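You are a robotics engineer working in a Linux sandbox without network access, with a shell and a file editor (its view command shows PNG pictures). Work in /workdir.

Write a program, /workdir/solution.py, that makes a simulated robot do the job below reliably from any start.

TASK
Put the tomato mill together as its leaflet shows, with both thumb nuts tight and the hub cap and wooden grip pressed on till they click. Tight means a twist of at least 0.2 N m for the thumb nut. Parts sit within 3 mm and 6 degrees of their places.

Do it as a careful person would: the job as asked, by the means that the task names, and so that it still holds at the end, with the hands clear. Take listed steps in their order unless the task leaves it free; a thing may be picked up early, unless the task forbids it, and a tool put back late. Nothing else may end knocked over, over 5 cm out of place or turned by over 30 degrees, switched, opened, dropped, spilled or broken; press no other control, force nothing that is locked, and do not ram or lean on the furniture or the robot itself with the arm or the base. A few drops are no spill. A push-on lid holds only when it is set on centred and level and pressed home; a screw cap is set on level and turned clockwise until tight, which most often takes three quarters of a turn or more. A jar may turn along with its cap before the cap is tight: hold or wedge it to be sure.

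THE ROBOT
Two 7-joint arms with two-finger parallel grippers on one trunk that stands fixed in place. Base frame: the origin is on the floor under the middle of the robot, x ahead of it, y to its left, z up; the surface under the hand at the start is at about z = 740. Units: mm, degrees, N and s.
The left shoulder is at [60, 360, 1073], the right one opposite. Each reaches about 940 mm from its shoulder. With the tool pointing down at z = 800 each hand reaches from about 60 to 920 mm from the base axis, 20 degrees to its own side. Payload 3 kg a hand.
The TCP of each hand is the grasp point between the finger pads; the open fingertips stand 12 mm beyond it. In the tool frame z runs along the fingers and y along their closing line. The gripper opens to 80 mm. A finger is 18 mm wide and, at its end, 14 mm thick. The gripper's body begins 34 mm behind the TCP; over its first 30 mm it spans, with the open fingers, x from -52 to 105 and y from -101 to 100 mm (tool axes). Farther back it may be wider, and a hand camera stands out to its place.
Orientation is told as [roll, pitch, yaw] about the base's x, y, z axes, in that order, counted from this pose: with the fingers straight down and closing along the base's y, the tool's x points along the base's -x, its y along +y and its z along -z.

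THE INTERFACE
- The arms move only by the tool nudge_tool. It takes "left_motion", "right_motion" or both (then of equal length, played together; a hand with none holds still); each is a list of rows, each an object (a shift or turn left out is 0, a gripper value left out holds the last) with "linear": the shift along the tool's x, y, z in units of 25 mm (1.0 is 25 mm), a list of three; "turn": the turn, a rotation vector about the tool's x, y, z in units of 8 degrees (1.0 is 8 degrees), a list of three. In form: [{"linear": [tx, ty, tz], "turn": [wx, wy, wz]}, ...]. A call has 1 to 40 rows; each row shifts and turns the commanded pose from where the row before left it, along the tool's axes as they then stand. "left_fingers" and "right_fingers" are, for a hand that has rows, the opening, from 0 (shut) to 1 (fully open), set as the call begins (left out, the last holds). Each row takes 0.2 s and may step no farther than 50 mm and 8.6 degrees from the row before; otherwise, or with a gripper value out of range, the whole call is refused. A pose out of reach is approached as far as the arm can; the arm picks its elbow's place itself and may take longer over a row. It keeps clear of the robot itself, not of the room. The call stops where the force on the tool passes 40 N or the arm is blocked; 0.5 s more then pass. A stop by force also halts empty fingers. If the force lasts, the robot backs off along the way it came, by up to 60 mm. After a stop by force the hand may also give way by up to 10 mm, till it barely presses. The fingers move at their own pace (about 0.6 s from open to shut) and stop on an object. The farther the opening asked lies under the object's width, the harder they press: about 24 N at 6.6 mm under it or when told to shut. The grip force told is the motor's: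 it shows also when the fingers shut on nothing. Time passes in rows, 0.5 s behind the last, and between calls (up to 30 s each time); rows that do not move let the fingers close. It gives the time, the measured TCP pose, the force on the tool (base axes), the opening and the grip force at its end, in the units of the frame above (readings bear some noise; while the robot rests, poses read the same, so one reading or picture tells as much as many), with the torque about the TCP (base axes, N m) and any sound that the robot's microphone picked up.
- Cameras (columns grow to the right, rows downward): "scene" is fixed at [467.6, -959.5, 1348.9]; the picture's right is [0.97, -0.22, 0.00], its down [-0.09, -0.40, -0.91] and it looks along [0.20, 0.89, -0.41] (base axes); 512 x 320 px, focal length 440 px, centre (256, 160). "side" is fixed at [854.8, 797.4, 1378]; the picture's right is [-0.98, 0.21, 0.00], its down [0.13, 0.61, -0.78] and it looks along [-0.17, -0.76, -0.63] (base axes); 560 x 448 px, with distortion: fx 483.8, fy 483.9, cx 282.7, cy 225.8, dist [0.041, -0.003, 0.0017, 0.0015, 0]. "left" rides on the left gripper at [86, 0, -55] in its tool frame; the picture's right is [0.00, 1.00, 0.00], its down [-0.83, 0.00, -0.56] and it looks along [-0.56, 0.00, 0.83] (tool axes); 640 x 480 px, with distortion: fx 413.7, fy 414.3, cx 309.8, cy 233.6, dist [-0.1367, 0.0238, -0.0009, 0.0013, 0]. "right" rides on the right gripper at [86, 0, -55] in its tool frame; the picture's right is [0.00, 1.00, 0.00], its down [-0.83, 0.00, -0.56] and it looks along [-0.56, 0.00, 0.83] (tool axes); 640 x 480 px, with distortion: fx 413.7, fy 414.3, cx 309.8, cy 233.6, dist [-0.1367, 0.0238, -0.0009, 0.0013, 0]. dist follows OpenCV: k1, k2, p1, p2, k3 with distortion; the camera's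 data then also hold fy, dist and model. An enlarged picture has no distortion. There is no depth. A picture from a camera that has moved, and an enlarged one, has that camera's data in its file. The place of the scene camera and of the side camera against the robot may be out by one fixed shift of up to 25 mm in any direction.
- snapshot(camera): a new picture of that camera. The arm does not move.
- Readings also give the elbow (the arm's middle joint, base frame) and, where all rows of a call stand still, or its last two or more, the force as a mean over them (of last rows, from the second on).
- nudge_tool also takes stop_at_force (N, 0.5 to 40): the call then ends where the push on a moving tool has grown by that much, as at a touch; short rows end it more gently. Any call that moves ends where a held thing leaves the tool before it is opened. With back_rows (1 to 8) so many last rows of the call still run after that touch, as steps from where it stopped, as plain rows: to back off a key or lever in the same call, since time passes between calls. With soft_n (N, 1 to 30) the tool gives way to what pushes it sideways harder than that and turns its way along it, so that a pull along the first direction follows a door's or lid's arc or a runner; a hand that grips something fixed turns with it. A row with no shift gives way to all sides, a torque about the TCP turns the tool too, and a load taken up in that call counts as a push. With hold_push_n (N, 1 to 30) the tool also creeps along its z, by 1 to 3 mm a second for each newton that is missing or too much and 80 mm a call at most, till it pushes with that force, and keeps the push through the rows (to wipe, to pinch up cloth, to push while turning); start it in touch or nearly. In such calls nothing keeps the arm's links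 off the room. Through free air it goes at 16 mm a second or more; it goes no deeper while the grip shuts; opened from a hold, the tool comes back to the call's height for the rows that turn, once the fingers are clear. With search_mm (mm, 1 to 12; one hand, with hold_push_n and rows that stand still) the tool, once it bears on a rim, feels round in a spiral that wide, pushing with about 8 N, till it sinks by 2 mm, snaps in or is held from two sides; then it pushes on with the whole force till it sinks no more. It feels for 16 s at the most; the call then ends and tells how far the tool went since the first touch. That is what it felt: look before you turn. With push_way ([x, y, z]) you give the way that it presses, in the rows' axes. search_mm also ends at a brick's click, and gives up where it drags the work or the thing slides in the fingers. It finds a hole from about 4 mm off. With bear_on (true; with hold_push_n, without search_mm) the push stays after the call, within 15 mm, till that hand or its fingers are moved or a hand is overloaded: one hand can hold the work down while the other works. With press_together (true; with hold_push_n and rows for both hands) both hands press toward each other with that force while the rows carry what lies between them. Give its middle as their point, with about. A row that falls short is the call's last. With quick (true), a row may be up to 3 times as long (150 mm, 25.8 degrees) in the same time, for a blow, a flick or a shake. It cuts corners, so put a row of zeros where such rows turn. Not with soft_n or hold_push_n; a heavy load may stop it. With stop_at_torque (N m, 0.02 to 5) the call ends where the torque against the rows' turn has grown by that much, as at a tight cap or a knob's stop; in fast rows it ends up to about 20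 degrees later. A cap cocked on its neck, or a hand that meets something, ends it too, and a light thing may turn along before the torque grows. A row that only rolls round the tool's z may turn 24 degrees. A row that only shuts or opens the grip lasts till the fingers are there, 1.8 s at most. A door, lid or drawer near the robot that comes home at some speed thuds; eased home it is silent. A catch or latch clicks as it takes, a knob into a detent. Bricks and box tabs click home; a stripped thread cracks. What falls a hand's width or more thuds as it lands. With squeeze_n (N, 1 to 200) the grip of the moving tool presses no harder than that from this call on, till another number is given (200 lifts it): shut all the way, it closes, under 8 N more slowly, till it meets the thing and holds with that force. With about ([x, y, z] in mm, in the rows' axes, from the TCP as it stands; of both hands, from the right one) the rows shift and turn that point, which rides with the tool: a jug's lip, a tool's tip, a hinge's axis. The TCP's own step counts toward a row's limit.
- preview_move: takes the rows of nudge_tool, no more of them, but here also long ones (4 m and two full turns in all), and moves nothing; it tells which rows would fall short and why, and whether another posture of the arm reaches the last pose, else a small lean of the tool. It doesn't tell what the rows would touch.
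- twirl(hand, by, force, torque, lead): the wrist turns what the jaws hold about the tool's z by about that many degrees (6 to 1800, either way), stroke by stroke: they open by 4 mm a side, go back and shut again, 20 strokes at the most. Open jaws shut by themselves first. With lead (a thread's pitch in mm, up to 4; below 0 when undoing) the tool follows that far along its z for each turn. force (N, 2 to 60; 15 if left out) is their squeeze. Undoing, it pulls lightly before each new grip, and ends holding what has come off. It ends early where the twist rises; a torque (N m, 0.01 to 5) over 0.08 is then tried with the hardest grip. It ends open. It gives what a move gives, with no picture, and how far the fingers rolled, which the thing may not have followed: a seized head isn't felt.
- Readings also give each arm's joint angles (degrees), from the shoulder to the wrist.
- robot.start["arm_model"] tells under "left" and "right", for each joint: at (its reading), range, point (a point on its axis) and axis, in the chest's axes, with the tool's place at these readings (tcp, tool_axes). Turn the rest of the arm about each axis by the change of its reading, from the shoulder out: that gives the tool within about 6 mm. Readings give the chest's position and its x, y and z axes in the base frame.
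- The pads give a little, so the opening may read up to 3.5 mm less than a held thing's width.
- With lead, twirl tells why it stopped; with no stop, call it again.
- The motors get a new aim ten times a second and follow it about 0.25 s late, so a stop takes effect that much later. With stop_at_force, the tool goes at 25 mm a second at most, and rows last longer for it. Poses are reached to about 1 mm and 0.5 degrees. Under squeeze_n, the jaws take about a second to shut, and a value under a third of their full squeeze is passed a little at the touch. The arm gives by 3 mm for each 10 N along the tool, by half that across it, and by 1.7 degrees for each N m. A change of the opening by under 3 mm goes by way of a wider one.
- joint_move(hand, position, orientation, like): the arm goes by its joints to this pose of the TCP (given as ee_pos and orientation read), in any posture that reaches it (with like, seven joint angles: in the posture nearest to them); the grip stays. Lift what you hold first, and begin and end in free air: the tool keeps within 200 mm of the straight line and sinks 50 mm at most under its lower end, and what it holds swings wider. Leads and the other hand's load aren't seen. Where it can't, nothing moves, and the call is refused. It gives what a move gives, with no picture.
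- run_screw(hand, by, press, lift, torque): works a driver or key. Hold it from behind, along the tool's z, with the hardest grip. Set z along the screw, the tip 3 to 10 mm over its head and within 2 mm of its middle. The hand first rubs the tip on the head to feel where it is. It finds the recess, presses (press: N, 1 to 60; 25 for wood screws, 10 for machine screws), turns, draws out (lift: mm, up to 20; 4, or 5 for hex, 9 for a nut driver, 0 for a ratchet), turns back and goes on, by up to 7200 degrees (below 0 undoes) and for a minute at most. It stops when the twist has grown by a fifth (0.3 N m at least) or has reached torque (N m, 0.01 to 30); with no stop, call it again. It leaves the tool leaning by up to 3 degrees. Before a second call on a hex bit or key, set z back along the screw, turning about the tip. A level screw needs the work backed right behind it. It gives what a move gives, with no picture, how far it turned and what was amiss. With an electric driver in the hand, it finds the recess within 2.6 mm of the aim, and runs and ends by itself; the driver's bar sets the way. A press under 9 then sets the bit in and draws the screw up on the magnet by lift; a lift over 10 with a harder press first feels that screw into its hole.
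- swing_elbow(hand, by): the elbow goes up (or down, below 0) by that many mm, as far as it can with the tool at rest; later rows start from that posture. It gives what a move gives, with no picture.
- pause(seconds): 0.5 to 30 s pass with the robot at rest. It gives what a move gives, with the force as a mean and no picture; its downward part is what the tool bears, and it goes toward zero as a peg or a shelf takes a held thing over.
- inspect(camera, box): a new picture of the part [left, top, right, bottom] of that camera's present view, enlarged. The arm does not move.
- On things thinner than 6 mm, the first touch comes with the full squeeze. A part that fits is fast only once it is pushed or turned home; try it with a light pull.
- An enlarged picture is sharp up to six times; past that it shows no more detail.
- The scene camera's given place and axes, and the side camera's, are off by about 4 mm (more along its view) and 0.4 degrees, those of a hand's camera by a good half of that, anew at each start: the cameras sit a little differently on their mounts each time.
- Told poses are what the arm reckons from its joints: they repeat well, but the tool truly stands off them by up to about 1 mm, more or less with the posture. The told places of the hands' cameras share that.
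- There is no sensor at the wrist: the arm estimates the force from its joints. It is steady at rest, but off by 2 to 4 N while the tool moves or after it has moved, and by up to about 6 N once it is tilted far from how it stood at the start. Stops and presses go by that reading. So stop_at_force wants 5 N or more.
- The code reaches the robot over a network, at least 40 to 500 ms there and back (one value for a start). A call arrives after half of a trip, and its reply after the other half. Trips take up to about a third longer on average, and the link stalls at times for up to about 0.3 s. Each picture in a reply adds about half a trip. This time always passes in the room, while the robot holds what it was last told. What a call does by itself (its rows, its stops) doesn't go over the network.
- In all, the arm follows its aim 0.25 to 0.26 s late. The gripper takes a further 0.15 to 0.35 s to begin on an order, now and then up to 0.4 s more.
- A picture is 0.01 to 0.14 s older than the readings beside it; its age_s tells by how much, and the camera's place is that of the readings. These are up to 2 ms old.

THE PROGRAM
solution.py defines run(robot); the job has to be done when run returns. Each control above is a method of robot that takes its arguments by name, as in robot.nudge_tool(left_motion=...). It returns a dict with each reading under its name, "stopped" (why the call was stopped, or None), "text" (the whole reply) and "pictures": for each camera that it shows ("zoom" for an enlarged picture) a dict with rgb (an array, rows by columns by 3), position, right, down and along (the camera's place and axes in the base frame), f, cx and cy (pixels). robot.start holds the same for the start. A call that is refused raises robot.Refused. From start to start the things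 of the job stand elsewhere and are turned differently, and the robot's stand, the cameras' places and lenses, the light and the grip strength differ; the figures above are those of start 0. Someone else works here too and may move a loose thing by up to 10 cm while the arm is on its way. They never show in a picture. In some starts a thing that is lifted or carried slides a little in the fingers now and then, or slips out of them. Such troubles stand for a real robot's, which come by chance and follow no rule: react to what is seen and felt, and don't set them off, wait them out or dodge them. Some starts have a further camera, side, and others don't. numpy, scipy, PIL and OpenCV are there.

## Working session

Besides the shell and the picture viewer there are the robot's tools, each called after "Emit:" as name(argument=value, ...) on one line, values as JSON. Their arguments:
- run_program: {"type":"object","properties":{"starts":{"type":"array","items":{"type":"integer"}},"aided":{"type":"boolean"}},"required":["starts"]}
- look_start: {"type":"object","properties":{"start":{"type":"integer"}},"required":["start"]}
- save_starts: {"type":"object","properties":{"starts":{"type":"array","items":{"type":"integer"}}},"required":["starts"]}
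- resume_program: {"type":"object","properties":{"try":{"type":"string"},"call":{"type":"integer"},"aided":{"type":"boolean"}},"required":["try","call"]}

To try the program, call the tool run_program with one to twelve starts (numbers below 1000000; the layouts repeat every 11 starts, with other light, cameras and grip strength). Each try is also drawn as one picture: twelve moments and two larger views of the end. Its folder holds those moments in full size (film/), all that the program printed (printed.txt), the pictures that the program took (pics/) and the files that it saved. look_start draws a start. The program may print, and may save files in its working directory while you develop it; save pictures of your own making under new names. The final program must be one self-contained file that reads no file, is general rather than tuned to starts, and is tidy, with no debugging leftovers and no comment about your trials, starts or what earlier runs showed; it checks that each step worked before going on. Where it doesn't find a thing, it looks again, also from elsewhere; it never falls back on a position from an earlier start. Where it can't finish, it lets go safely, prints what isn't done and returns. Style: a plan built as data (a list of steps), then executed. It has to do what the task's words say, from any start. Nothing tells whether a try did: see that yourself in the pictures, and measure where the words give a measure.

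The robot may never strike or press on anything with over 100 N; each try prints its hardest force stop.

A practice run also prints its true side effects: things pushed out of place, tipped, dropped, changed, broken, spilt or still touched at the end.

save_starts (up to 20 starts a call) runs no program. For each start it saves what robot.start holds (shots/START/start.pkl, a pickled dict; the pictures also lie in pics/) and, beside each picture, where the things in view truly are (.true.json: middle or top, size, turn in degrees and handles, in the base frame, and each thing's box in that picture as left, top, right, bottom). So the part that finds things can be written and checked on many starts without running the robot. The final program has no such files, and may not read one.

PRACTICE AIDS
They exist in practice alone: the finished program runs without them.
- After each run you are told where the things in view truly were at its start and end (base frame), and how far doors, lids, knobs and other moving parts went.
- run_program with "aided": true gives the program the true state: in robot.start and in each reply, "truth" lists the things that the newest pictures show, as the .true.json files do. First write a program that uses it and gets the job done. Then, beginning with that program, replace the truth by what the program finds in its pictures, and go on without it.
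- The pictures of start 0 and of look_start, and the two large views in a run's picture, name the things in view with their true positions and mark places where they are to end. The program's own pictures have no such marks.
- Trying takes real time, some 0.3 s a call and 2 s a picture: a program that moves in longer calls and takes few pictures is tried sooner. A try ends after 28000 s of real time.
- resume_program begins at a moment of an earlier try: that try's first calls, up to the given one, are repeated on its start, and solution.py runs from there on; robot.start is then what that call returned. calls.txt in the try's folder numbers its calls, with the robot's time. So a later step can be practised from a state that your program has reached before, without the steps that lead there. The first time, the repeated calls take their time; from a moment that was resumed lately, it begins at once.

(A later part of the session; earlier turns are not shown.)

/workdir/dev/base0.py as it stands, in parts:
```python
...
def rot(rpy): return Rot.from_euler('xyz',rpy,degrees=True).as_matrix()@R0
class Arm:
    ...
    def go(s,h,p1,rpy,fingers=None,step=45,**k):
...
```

View /workdir/runs/002_start0/film.png

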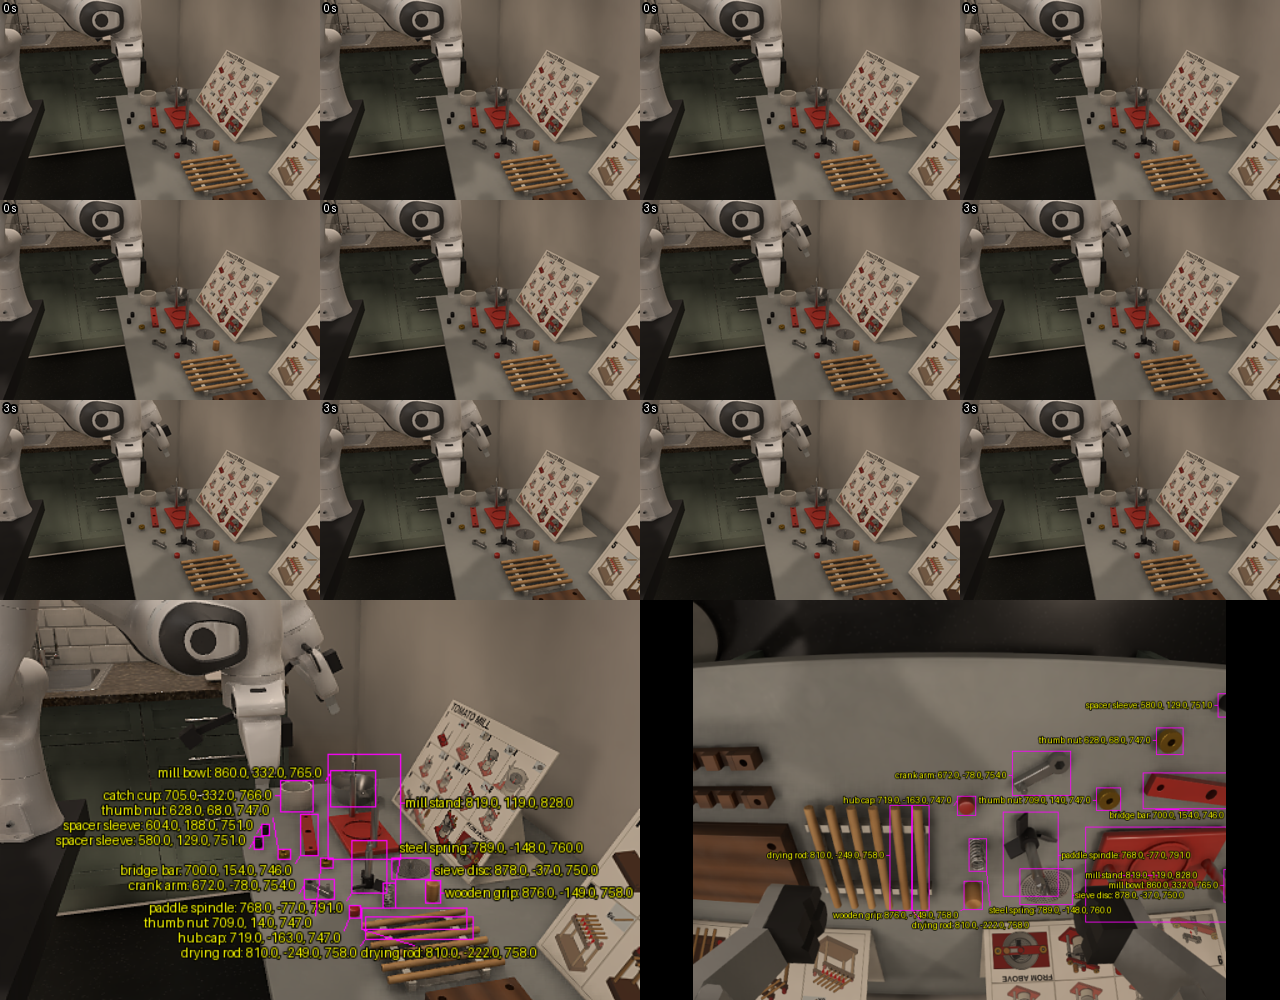

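```bash
cd /workdir && mkdir -p v && python3 - <<'E'
import cv2,numpy as np
p='runs/002_start0/pics/'
L=lambda n:cv2.imread(p+n)
m=np.vstack([np.hstack([L('004_zoom.png'),L('005_zoom.png')]),np.hstack([L('006_zoom.png'),L('007_zoom.png')])])
cv2.imwrite('v/a.png',m[::-1,::-1])
cv2.imwrite('v/b.png',L('003_left.png')[::-1,::-1])
E
```

```text
(no output)
```

View /workdir/v/a.png

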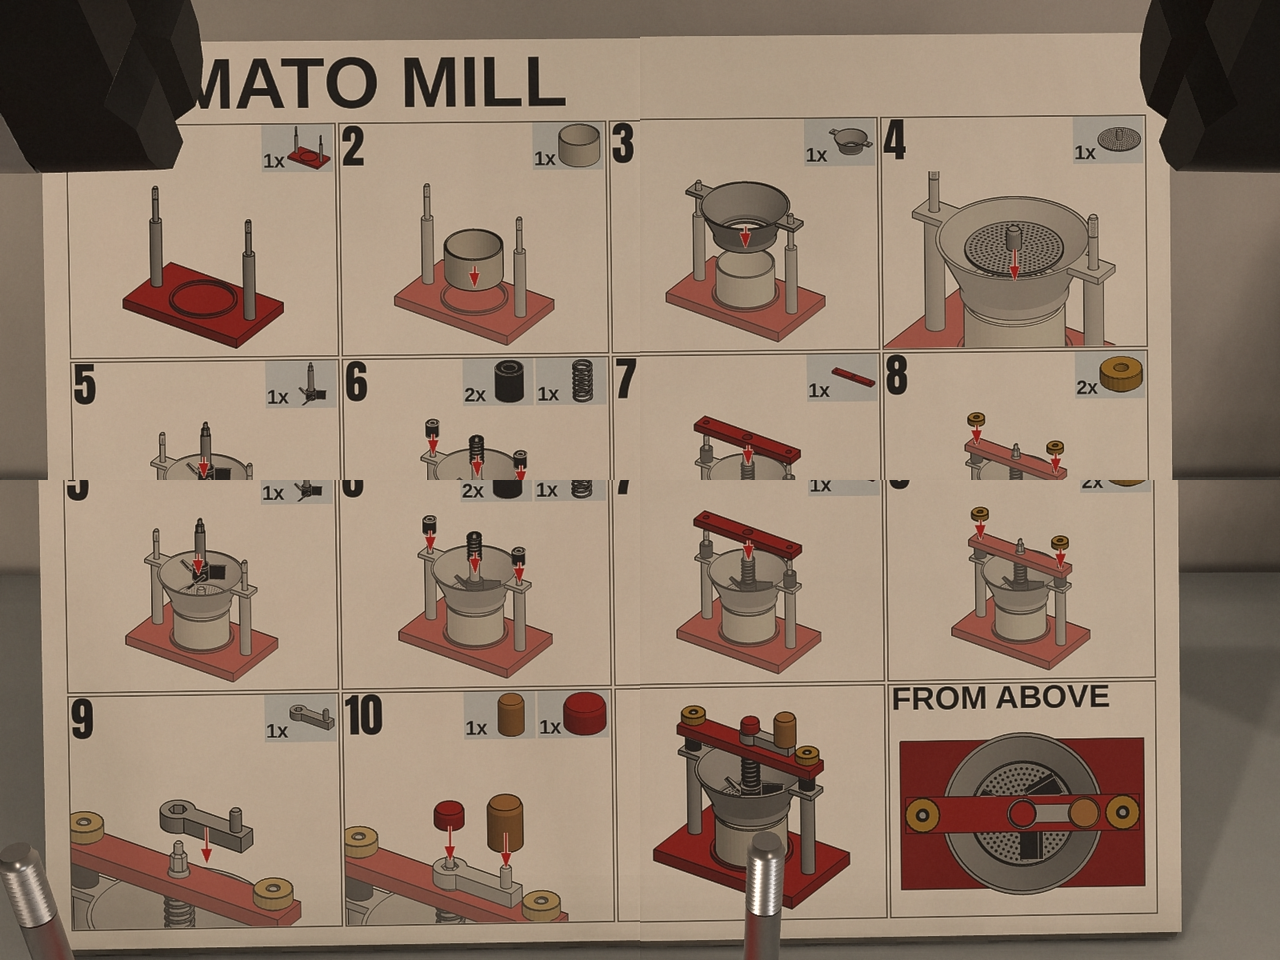

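View /workdir/v/b.png

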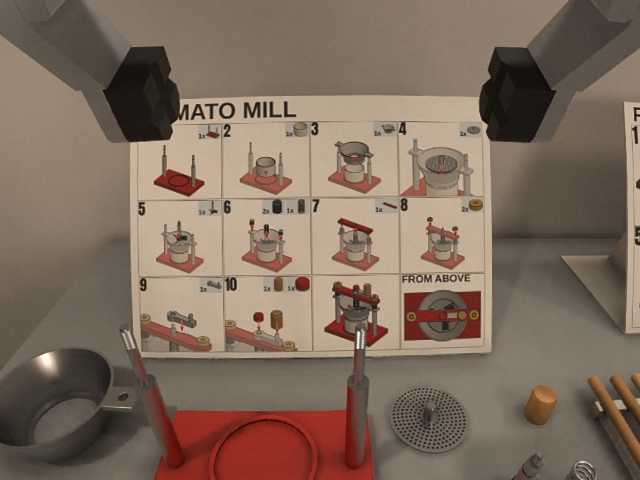

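```bash
cd /workdir && cat dev/base0.py > solution.py; cat >> solution.py <<'E'
def proj(P,p):
    d=np.array(P,float)-p['position']; x=d@p['right']/(d@p['along']); y=d@p['down']/(d@p['along'])
    k1,k2,p1,p2,k3=p['dist']; r2=x*x+y*y; g=1+k1*r2+k2*r2*r2
    return p['cx']+p['f']*(x*g+2*p1*x*y+p2*(r2+2*x*x)), p['cy']+p['fy']*(y*g+p1*(r2+2*y*y)+2*p2*x*y)
def run(robot):
    a=Arm(robot)
    T={}
    for t in robot.start['truth']: print(t)
    r=a.go('left',[800,60,1040],[0,-25,0])
    r=robot.snapshot(camera='left')
    r=a.go('left',[720,60,1080],[0,-25,0])
    for (u,v) in ((400,170),(310,170),(220,170),(180,245),(270,245),(360,245),(455,245),(455,170),(195,320),(280,320),(370,320),(455,320)):
        r=robot.inspect(camera='left',box=[u-56,v-42,u+56,v+42])
    print(r['truth'])
E
```

```text
(no output)
```

Emit:
run_program(starts=[0], aided=true)

```text
start 0: the program ran to its end; ended at 5 s after 15 calls; force stops 0; side effects: none; picture: runs/003_start0/film.png
truly, at the start (base frame, mm): mill stand middle [819.0, 119.0, 828.0], turned -89.0 degrees; catch cup middle [705.0, 332.0, 766.0], turned -82.0 degrees; mill bowl middle [860.0, 332.0, 765.0], turned -90.0 degrees; sieve disc middle [878.0, -37.0, 750.0], turned -85.0 degrees; paddle spindle middle [768.0, -77.0, 791.0], turned -83.0 degrees; steel spring middle [789.0, -148.0, 760.0], turned -71.0 degrees; bridge bar middle [700.0, 154.0, 746.0], turned -98.0 degrees; spacer sleeve middle [580.0, 129.0, 751.0], turned -86.0 degrees; spacer sleeve middle [604.0, 188.0, 751.0], turned -55.0 degrees; crank arm middle [672.0, -78.0, 754.0], turned -56.0 degrees; thumb nut middle [628.0, 68.0, 747.0], turned -33.0 degrees; thumb nut middle [709.0, 14.0, 747.0], turned -19.0 degrees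; hub cap middle [719.0, -163.0, 747.0], turned -124.0 degrees; wooden grip middle [876.0, -149.0, 758.0], turned -91.0 degrees; drying rod middle [810.0, -222.0, 758.0], turned -90.0 degrees; drying rod middle [810.0, -249.0, 758.0], turned -90.0 degrees
truly, at the end (base frame, mm): mill stand middle [819.0, 119.0, 828.0], turned -89.0 degrees; catch cup middle [705.0, 332.0, 766.0], turned -82.0 degrees; mill bowl middle [860.0, 332.0, 765.0], turned -90.0 degrees; sieve disc middle [878.0, -37.0, 750.0], turned -85.0 degrees; paddle spindle middle [768.0, -77.0, 791.0], turned -83.0 degrees; steel spring middle [789.0, -148.0, 760.0], turned -71.0 degrees; bridge bar middle [700.0, 154.0, 746.0], turned -98.0 degrees; spacer sleeve middle [580.0, 129.0, 751.0], turned -86.0 degrees; spacer sleeve middle [604.0, 188.0, 751.0], turned -55.0 degrees; crank arm middle [672.0, -78.0, 754.0], turned -56.0 degrees; thumb nut middle [628.0, 68.0, 747.0], turned -33.0 degrees; thumb nut middle [709.0, 14.0, 747.0], turned -19.0 degrees; hub cap middle [719.0, -163.0, 747.0], turned -124.0 degrees; wooden grip middle [876.0, -149.0, 758.0], turned -91.0 degrees; drying rod middle [810.0, -222.0, 758.0], turned -90.0 degrees; drying rod middle [810.0, -249.0, 758.0], turned -90.0 degrees
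> [ 800   60 1040] [0, -25, 0] | at [800.0, 59.8, 1040.1] [0.0, -24.8, 0.2] None F [-0.6, -1.8, 1.3] w 79.9 t 1.9 []
left -> [ 720   60 1080] [0, -25, 0] | at [719.9, 60.3, 1079.7] [-0.1, -25.2, -0.3] None F [-1.6, 0.5, 0.2] w 79.9 t 3.2 []
[{'name': 'mill stand', 'centre': [819.0, 119.0, 828.0], 'size': [190.0, 115.0, 176.0], 'yaw': -89.0, 'tilt': 0, 'foot_top_z': [740.0, 916.0]}, {'name': 'catch cup', 'centre': [705.0, 332.0, 766.0], 'size': [82.0, 82.0, 52.0], 'yaw': -82.0, 'tilt': 0, 'foot_top_z': [740.0, 792.0]}, {'name': 'mill bowl', 'centre': [860.0, 332.0, 765.0], 'size': [182.0, 126.0, 50.0], 'yaw': -90.0, 'tilt': 0, 'foot_top_z': [740.0, 790.0]}, {'name': 'sieve disc', 'centre': [878.0, -37.0, 750.0], 'size': [80.0, 80.0, 21.0], 'yaw': -85.0, 'tilt': 0, 'foot_top_z': [740.0, 761.0]}, {'name': 'paddle spindle', 'centre': [768.0, -77.0, 791.0], 'size': [71.0, 68.0, 102.0], 'yaw': -83.0, 'tilt': 0, 'foot_top_z': [740.0, 842.0]}, {'name': 'steel spring', 'centre': [789.0, -148.0, 760.0], 'size': [21.0, 21.0, 41.0], 'yaw': -71.0, 'tilt': 0, 'foot_top_z': [740.0, 781.0]}, {'name': 'bridge bar', 'centre': [700.0, 154.0, 746.0], 'size': [182.0, 28.0, 12.0], 'yaw': -98.0, 'tilt': 0, 'foot_top_z': [740.0, 752.0]}, {'name': 'spacer sleeve', 'centre': [580.0, 129.0, 751.0], 'size': [19.0, 19.0, 22.0], 'yaw': -86.0, 'tilt': 0, 'foot_top_z': [740.0, 762.0]}, {'name': 'spacer sleeve', 'centre': [604.0, 188.0, 751.0], 'size': [19.0, 19.0, 22.0], 'yaw': -55.0, 'tilt': 0, 'foot_top_z': [740.0, 762.0]}, {'name': 'crank arm', 'centre': [672.0, -78.0, 754.0], 'size': [68.0, 25.0, 28.0], 'yaw': -56.0, 'tilt': 0, 'foot_top_z': [740.0, 768.0]}, {'name': 'thumb nut', 'centre': [628.0, 68.0, 747.0], 'size': [27.0, 27.0, 14.0], 'yaw': -33.0, 'tilt': 0, 'foot_top_z': [740.0, 754.0]}, {'name':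 'thumb nut', 'centre': [709.0, 14.0, 747.0], 'size': [27.0, 27.0, 14.0], 'yaw': -19.0, 'tilt': 0, 'foot_top_z': [740.0, 754.0]}, {'name': 'hub cap', 'centre': [719.0, -163.0, 747.0], 'size': [21.0, 21.0, 14.0], 'yaw': -124.0, 'tilt': 0, 'foot_top_z': [740.0, 754.0]}, {'name': 'wooden grip', 'centre': [876.0, -149.0, 758.0], 'size': [25.0, 25.0, 36.0], 'yaw': -91.0, 'tilt': 0, 'foot_top_z': [740.0, 776.0]}, {'name': 'drying rod', 'centre': [810.0, -222.0, 758.0], 'size': [12.0, 190.0, 12.0], 'yaw': -90.0, 'tilt': 0, 'foot_top_z': [752.0, 764.0]}, {'name': 'drying rod', 'centre': [810.0, -249.0, 758.0], 'size': [12.0, 190.0, 12.0], 'yaw': -90.0, 'tilt': 0, 'foot_top_z': [752.0, 764.0]}]
```

```bash
cd /workdir && cat > dev/mont.py <<'E'
import sys,cv2,numpy as np
def mont(files,out,cols=2,flip=False,scale=1.0,gamma=1.0):
    ims=[]
    for f in files:
        im=cv2.imread(f) if isinstance(f,str) else f
        if flip: im=np.ascontiguousarray(im[::-1,::-1])
        if gamma!=1: im=(255*(im/255.)**gamma).astype(np.uint8)
        if scale!=1: im=cv2.resize(im,None,fx=scale,fy=scale,interpolation=cv2.INTER_AREA if scale<1 else cv2.INTER_CUBIC)
        if isinstance(f,str): cv2.putText(im,f.split('/')[-1][:-4],(4,14),0,0.45,(0,255,255),1)
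        ims.append(im)
    h=max(i.shape[0] for i in ims); w=max(i.shape[1] for i in ims)
    rows=(len(ims)+cols-1)//cols
    M=np.zeros((rows*h,cols*w,3),np.uint8)
    for k,i in enumerate(ims): M[k//cols*h:k//cols*h+i.shape[0],k%cols*w:k%cols*w+i.shape[1]]=i
    cv2.imwrite(out,M)
if __name__=='__main__':
    import argparse
    a=argparse.ArgumentParser(); a.add_argument('out'); a.add_argument('files',nargs='+'); a.add_argument('-c',type=int,default=2); a.add_argument('-f',action='store_true'); a.add_argument('-s',type=float,default=1); a.add_argument('-g',type=float,default=1)
    a=a.parse_args(); mont(a.files,a.out,a.c,a.f,a.s,a.g)
E
p=runs/003_start0/pics; python3 dev/mont.py v/a.png $p/004_zoom.png $p/005_zoom.png $p/006_zoom.png $p/007_zoom.png -f -g 0.7;python3 dev/mont.py v/b.png $p/008_zoom.png $p/009_zoom.png $p/010_zoom.png $p/011_zoom.png -f -g 0.7; python3 dev/mont.py v/c.png $p/012_zoom.png $p/013_zoom.png $p/014_zoom.png $p/015_zoom.png -f -g 0.7
```

```text
(no output)
```

View /workdir/v/a.png

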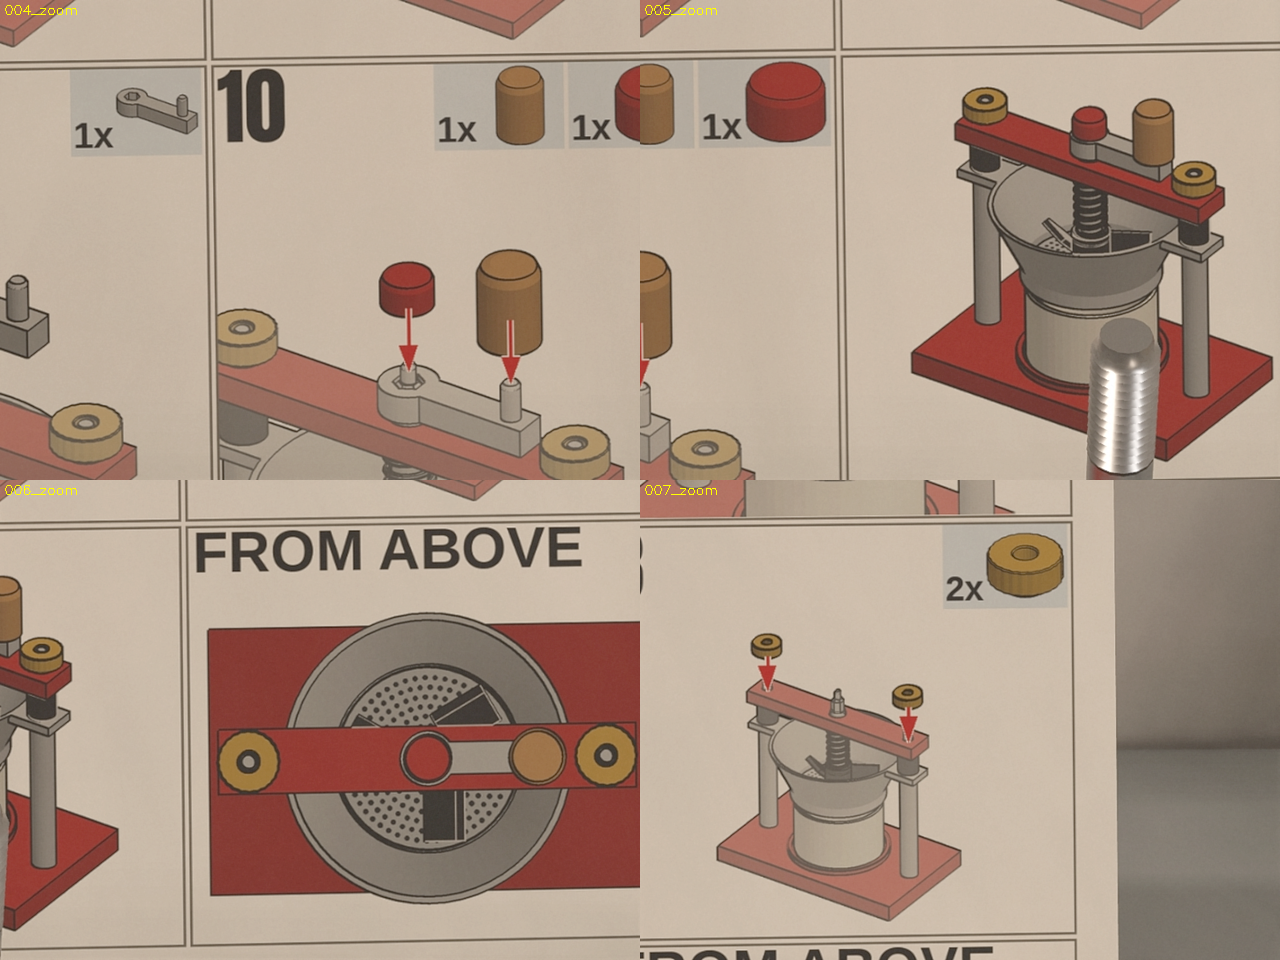

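View /workdir/v/b.png

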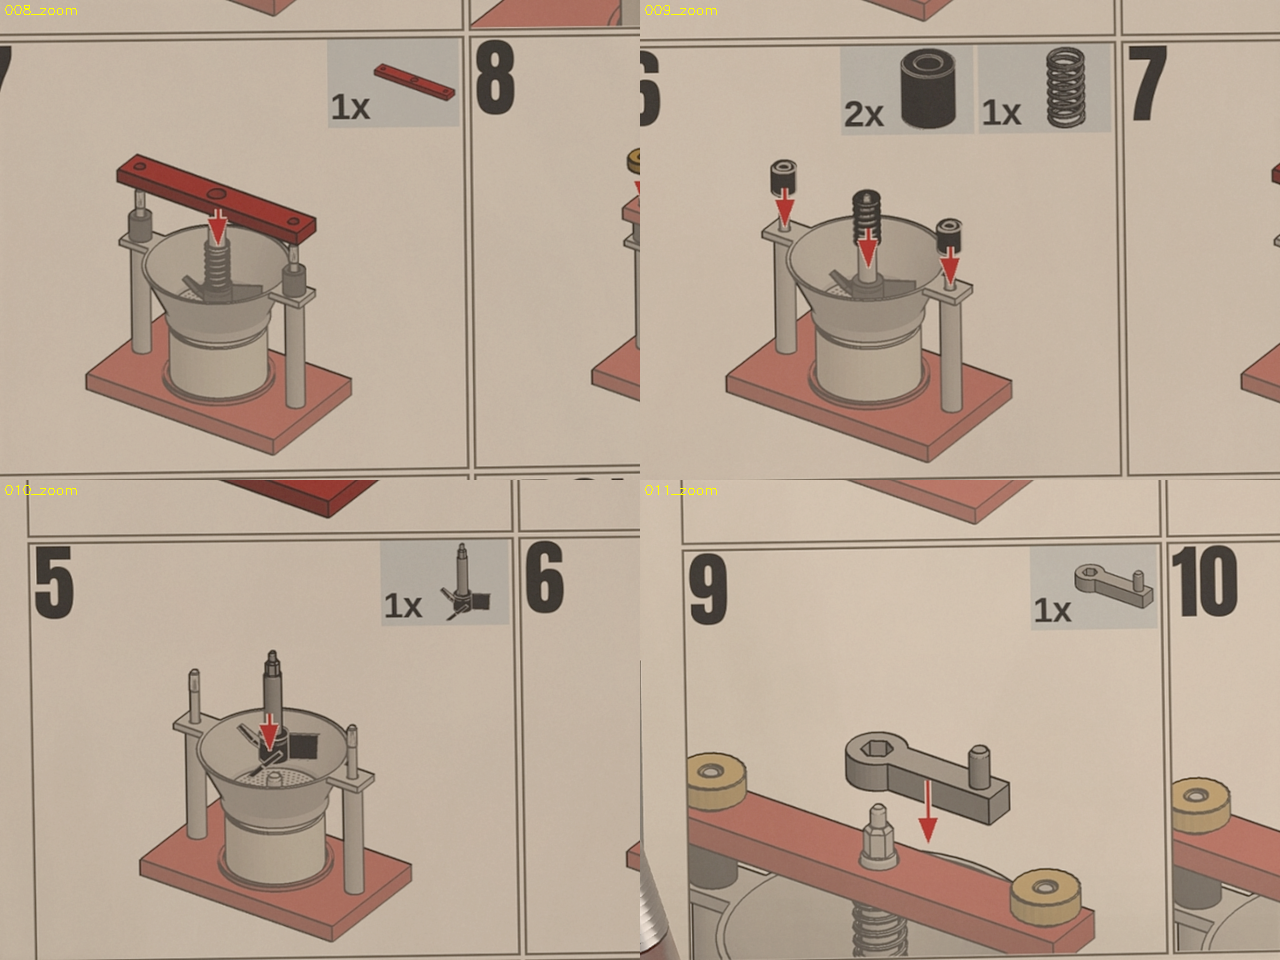

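View /workdir/v/c.png

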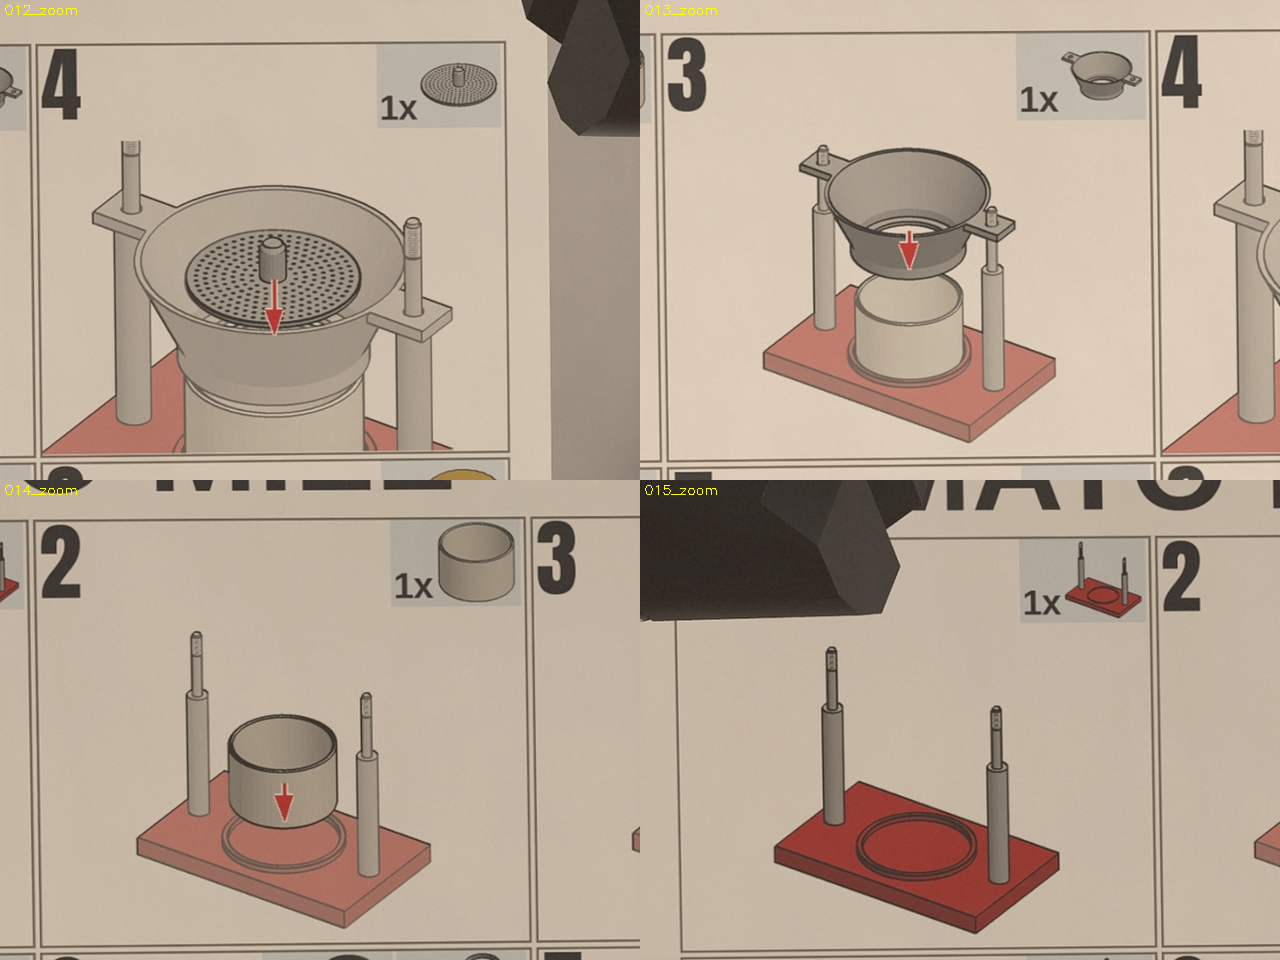

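```bash
cd /workdir && cat >> dev/base0.py <<'E'
def proj(P,p):
    d=np.array(P,float)-p['position']; x=d@p['right']/(d@p['along']); y=d@p['down']/(d@p['along'])
    k1,k2,p1,p2,k3=p.get('dist',np.zeros(5)); r2=x*x+y*y; g=1+k1*r2+k2*r2*r2
    return p['cx']+p['f']*(x*g+2*p1*x*y+p2*(r2+2*x*x)), p['cy']+p.get('fy',p['f'])*(y*g+p1*(r2+2*y*y)+2*p2*x*y)
def aim(target,rpy,dist):
    R=rot(rpy); return np.array(target,float)-dist*R@np.array([-0.562,0,0.827])-R@np.array([86,0,-55.])
def zoom(robot,h,pic,P,size):
    u,v=proj(P,pic); d=(np.array(P)-pic['position'])@pic['along']; s=max(40,size/2*pic['f']/d)
    box=[int(max(0,u-s*4/3)),int(max(0,v-s)),int(min(640,u+s*4/3)),int(min(480,v+s))]
    return robot.inspect(camera=h,box=box)
E
cat dev/base0.py > solution.py; cat >> solution.py <<'E'
def run(robot):
    a=Arm(robot)
    def shots(h,items):
        pic=robot.snapshot(camera=h)['pictures'][h]
        for P,s in items: zoom(robot,h,pic,P,s)
    # top-down and oblique views
    a.go('right',aim([800,-100,760],[0,10,0],330),[0,10,0])
    shots('right',[([768,-77,791],110),([789,-148,760],50),([878,-37,750],90),([876,-149,758],50),([719,-163,747],40),([672,-78,754],80)])
    a.go('right',aim([690,-80,750],[0,34,0],230),[0,34,0])
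    shots('right',[([672,-78,754],70),([768,-77,791],110),([709,14,747],40),([719,-163,747],40)])
    a.go('right',[520,-150,950],[0,-35,0])
    a.go('right',[560,-100,830],[0,-35,0])
    shots('right',[([768,-77,791],110),([768,-77,825],40),([768,-77,755],60),([789,-148,760],50),([878,-37,750],70),([876,-149,758],50),([719,-163,747],30),([672,-78,754],60),([709,14,747],30)])
    a.go('right',[560,-200,1000],[0,0,0])
    a.go('left',aim([820,120,800],[0,20,0],380),[0,20,0])
    shots('left',[([819,119,760],150),([700,154,746],160),([819,41,900],60),([819,197,900],60)])
    a.go('left',aim([800,330,770],[0,20,0],330),[0,20,0])
    shots('left',[([860,332,770],160),([705,332,770],100)])
    a.go('left',[520,240,1000],[0,-35,0])
    a.go('left',[540,240,860],[0,-35,0])
    shots('left',[([860,332,770],150),([705,332,770],100),([819,119,828],200),([819,197,890],70),([604,188,751],40)])
    # hand seen by the other hand
    a.go('left',[600,150,1000],[0,0,0])
    a.go('right',[520,-200,1020],[0,0,0])
    a.go('right',[560,-200,1020],[0,-50,90])
    robot.snapshot(camera='right')
    a.go('left',[600,150,1000],[0,0,90])
    robot.snapshot(camera='right')
E
```

```text
(no output)
```

Emit:
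run_program(starts=[0])

```text
start 0: the program ran to its end; ended at 33 s after 51 calls; force stops 0; side effects: none; picture: runs/004_start0/film.png
truly, at the start (base frame, mm): mill stand middle [819.0, 119.0, 828.0], turned -89.0 degrees; catch cup middle [705.0, 332.0, 766.0], turned -82.0 degrees; mill bowl middle [860.0, 332.0, 765.0], turned -90.0 degrees; sieve disc middle [878.0, -37.0, 750.0], turned -85.0 degrees; paddle spindle middle [768.0, -77.0, 791.0], turned -83.0 degrees; steel spring middle [789.0, -148.0, 760.0], turned -71.0 degrees; bridge bar middle [700.0, 154.0, 746.0], turned -98.0 degrees; spacer sleeve middle [580.0, 129.0, 751.0], turned -86.0 degrees; spacer sleeve middle [604.0, 188.0, 751.0], turned -55.0 degrees; crank arm middle [672.0, -78.0, 754.0], turned -56.0 degrees; thumb nut middle [628.0, 68.0, 747.0], turned -33.0 degrees; thumb nut middle [709.0, 14.0, 747.0], turned -19.0 degrees; hub cap middle [719.0, -163.0, 747.0], turned -124.0 degrees; wooden grip middle [876.0, -149.0, 758.0], turned -91.0 degrees; drying rod middle [810.0, -222.0, 758.0], turned -90.0 degrees; drying rod middle [810.0, -249.0, 758.0], turned -90.0 degrees
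truly, at the end (base frame, mm): mill stand middle [819.0, 119.0, 828.0], turned -89.0 degrees; catch cup middle [705.0, 332.0, 766.0], turned -82.0 degrees; mill bowl middle [860.0, 332.0, 765.0], turned -90.0 degrees; sieve disc middle [878.0, -37.0, 750.0], turned -85.0 degrees; paddle spindle middle [768.0, -77.0, 791.0], turned -83.0 degrees; steel spring middle [789.0, -148.0, 760.0], turned -71.0 degrees; bridge bar middle [700.0, 154.0, 746.0], turned -98.0 degrees; spacer sleeve middle [580.0, 129.0, 751.0], turned -86.0 degrees; spacer sleeve middle [604.0, 188.0, 751.0], turned -55.0 degrees; crank arm middle [672.0, -78.0, 754.0], turned -56.0 degrees; thumb nut middle [628.0, 68.0, 747.0], turned -33.0 degrees; thumb nut middle [709.0, 14.0, 747.0], turned -19.0 degrees; hub cap middle [719.0, -163.0, 747.0], turned -124.0 degrees; wooden grip middle [876.0, -149.0, 758.0], turned -91.0 degrees; drying rod middle [810.0, -222.0, 758.0], turned -90.0 degrees; drying rod middle [810.0, -249.0, 758.0], turned -90.0 degrees
right -> [ 739.9 -100.   991.9] [0, 10, 0] | at [739.3, -100.2, 992.9] [0.0, 10.3, 0.1] None F [-1.2, -1.8, -0.9] w 79.9 t 1.7 []
right -> [729.7 -80.  886.3] [0, 34, 0] | at [735.2, -91.2, 940.8] [0.1, 20.9, 0.1] None F [0.3, -1.7, -2.1] w 79.9 t 4.0 []
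right -> [ 520 -150  950] [0, -35, 0] | at [518.1, -149.9, 951.7] [0.1, -34.7, -0.3] None F [2.6, -1.8, -1.1] w 79.9 t 7.9 []
right -> [ 560 -100  830] [0, -35, 0] | at [561.1, -99.8, 830.3] [-0.3, -35.0, 0.4] None F [-0.6, -2.9, -0.9] w 79.9 t 9.7 []
right -> [ 560 -200 1000] [0, 0, 0] | at [559.5, -200.0, 999.0] [0.3, -0.3, -0.1] None F [-1.0, -1.6, -1.0] w 79.9 t 13.1 []
left -> [ 788.8  120.  1087.3] [0, 20, 0] | at [739.5, 136.6, 1078.9] [-0.1, 15.4, 0.1] None F [-2.5, 0.9, -1.1] w 79.9 t 15.2 []
left -> [ 781.1  330.  1008.8] [0, 20, 0] | at [770.6, 291.8, 1022.2] [0.2, 19.0, -0.2] None F [-1.9, 1.9, -0.5] w 79.9 t 17.7 []
left -> [ 520  240 1000] [0, -35, 0] | at [519.4, 238.9, 1001.0] [-0.3, -34.8, 0.2] None F [-1.5, -1.4, 2.1] w 79.9 t 21.0 []
left -> [540 240 860] [0, -35, 0] | at [540.7, 240.7, 859.7] [0.4, -35.1, 0.0] None F [-2.6, 0.3, -0.6] w 79.9 t 22.9 []
left -> [ 600  150 1000] [0, 0, 0] | at [599.3, 150.4, 1000.8] [-0.4, 0.2, -0.1] None F [-1.7, -0.8, 1.2] w 79.9 t 25.6 []
right -> [ 520 -200 1020] [0, 0, 0] | at [520.1, -200.0, 1019.1] [0.1, -0.3, -0.2] None F [-0.4, -2.3, -1.9] w 79.9 t 26.6 []
right -> [ 560 -200 1020] [0, -50, 90] | at [560.6, -200.0, 1020.0] [0.5, -50.0, 90.0] None F [-1.6, -1.4, -3.1] w 79.9 t 29.9 []
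left -> [ 600  150 1000] [0, 0, 90] | at [599.4, 151.3, 999.4] [0.3, -0.2, 89.9] None F [-3.3, 0.5, -0.1] w 79.9 t 33.2 []
```

```bash
cd /workdir && p=runs/004_start0/pics; ls $p | grep png | tr '\n' ' '; f=($(ls $p/*.png | tail -n +5)); python3 dev/mont.py v/a.png ${f[@]:0:12} -c 4 -s 0.7 -f -g 0.7;  python3 dev/mont.py v/b.png ${f[@]:12:10} -c 3 -s 0.9 -f -g 0.7; python3 dev/mont.py v/c.png ${f[@]:22:16} -c 4 -s 0.7 -f -g 0.7
```

```text
000_left.png 000_right.png 000_scene.png 000_side.png 002_right.png 003_zoom.png 004_zoom.png 005_zoom.png 006_zoom.png 007_zoom.png 008_zoom.png 010_right.png 011_zoom.png 012_zoom.png 013_zoom.png 014_zoom.png 018_right.png 019_zoom.png 020_zoom.png 021_zoom.png 022_zoom.png 023_zoom.png 024_zoom.png 025_zoom.png 026_zoom.png 027_zoom.png 031_left.png 032_zoom.png 033_zoom.png 034_zoom.png 035_zoom.png 037_left.png 038_zoom.png 039_zoom.png 043_left.png 044_zoom.png 045_zoom.png 047_zoom.png 048_zoom.png 049_zoom.png 054_right.png 056_right.png 
```

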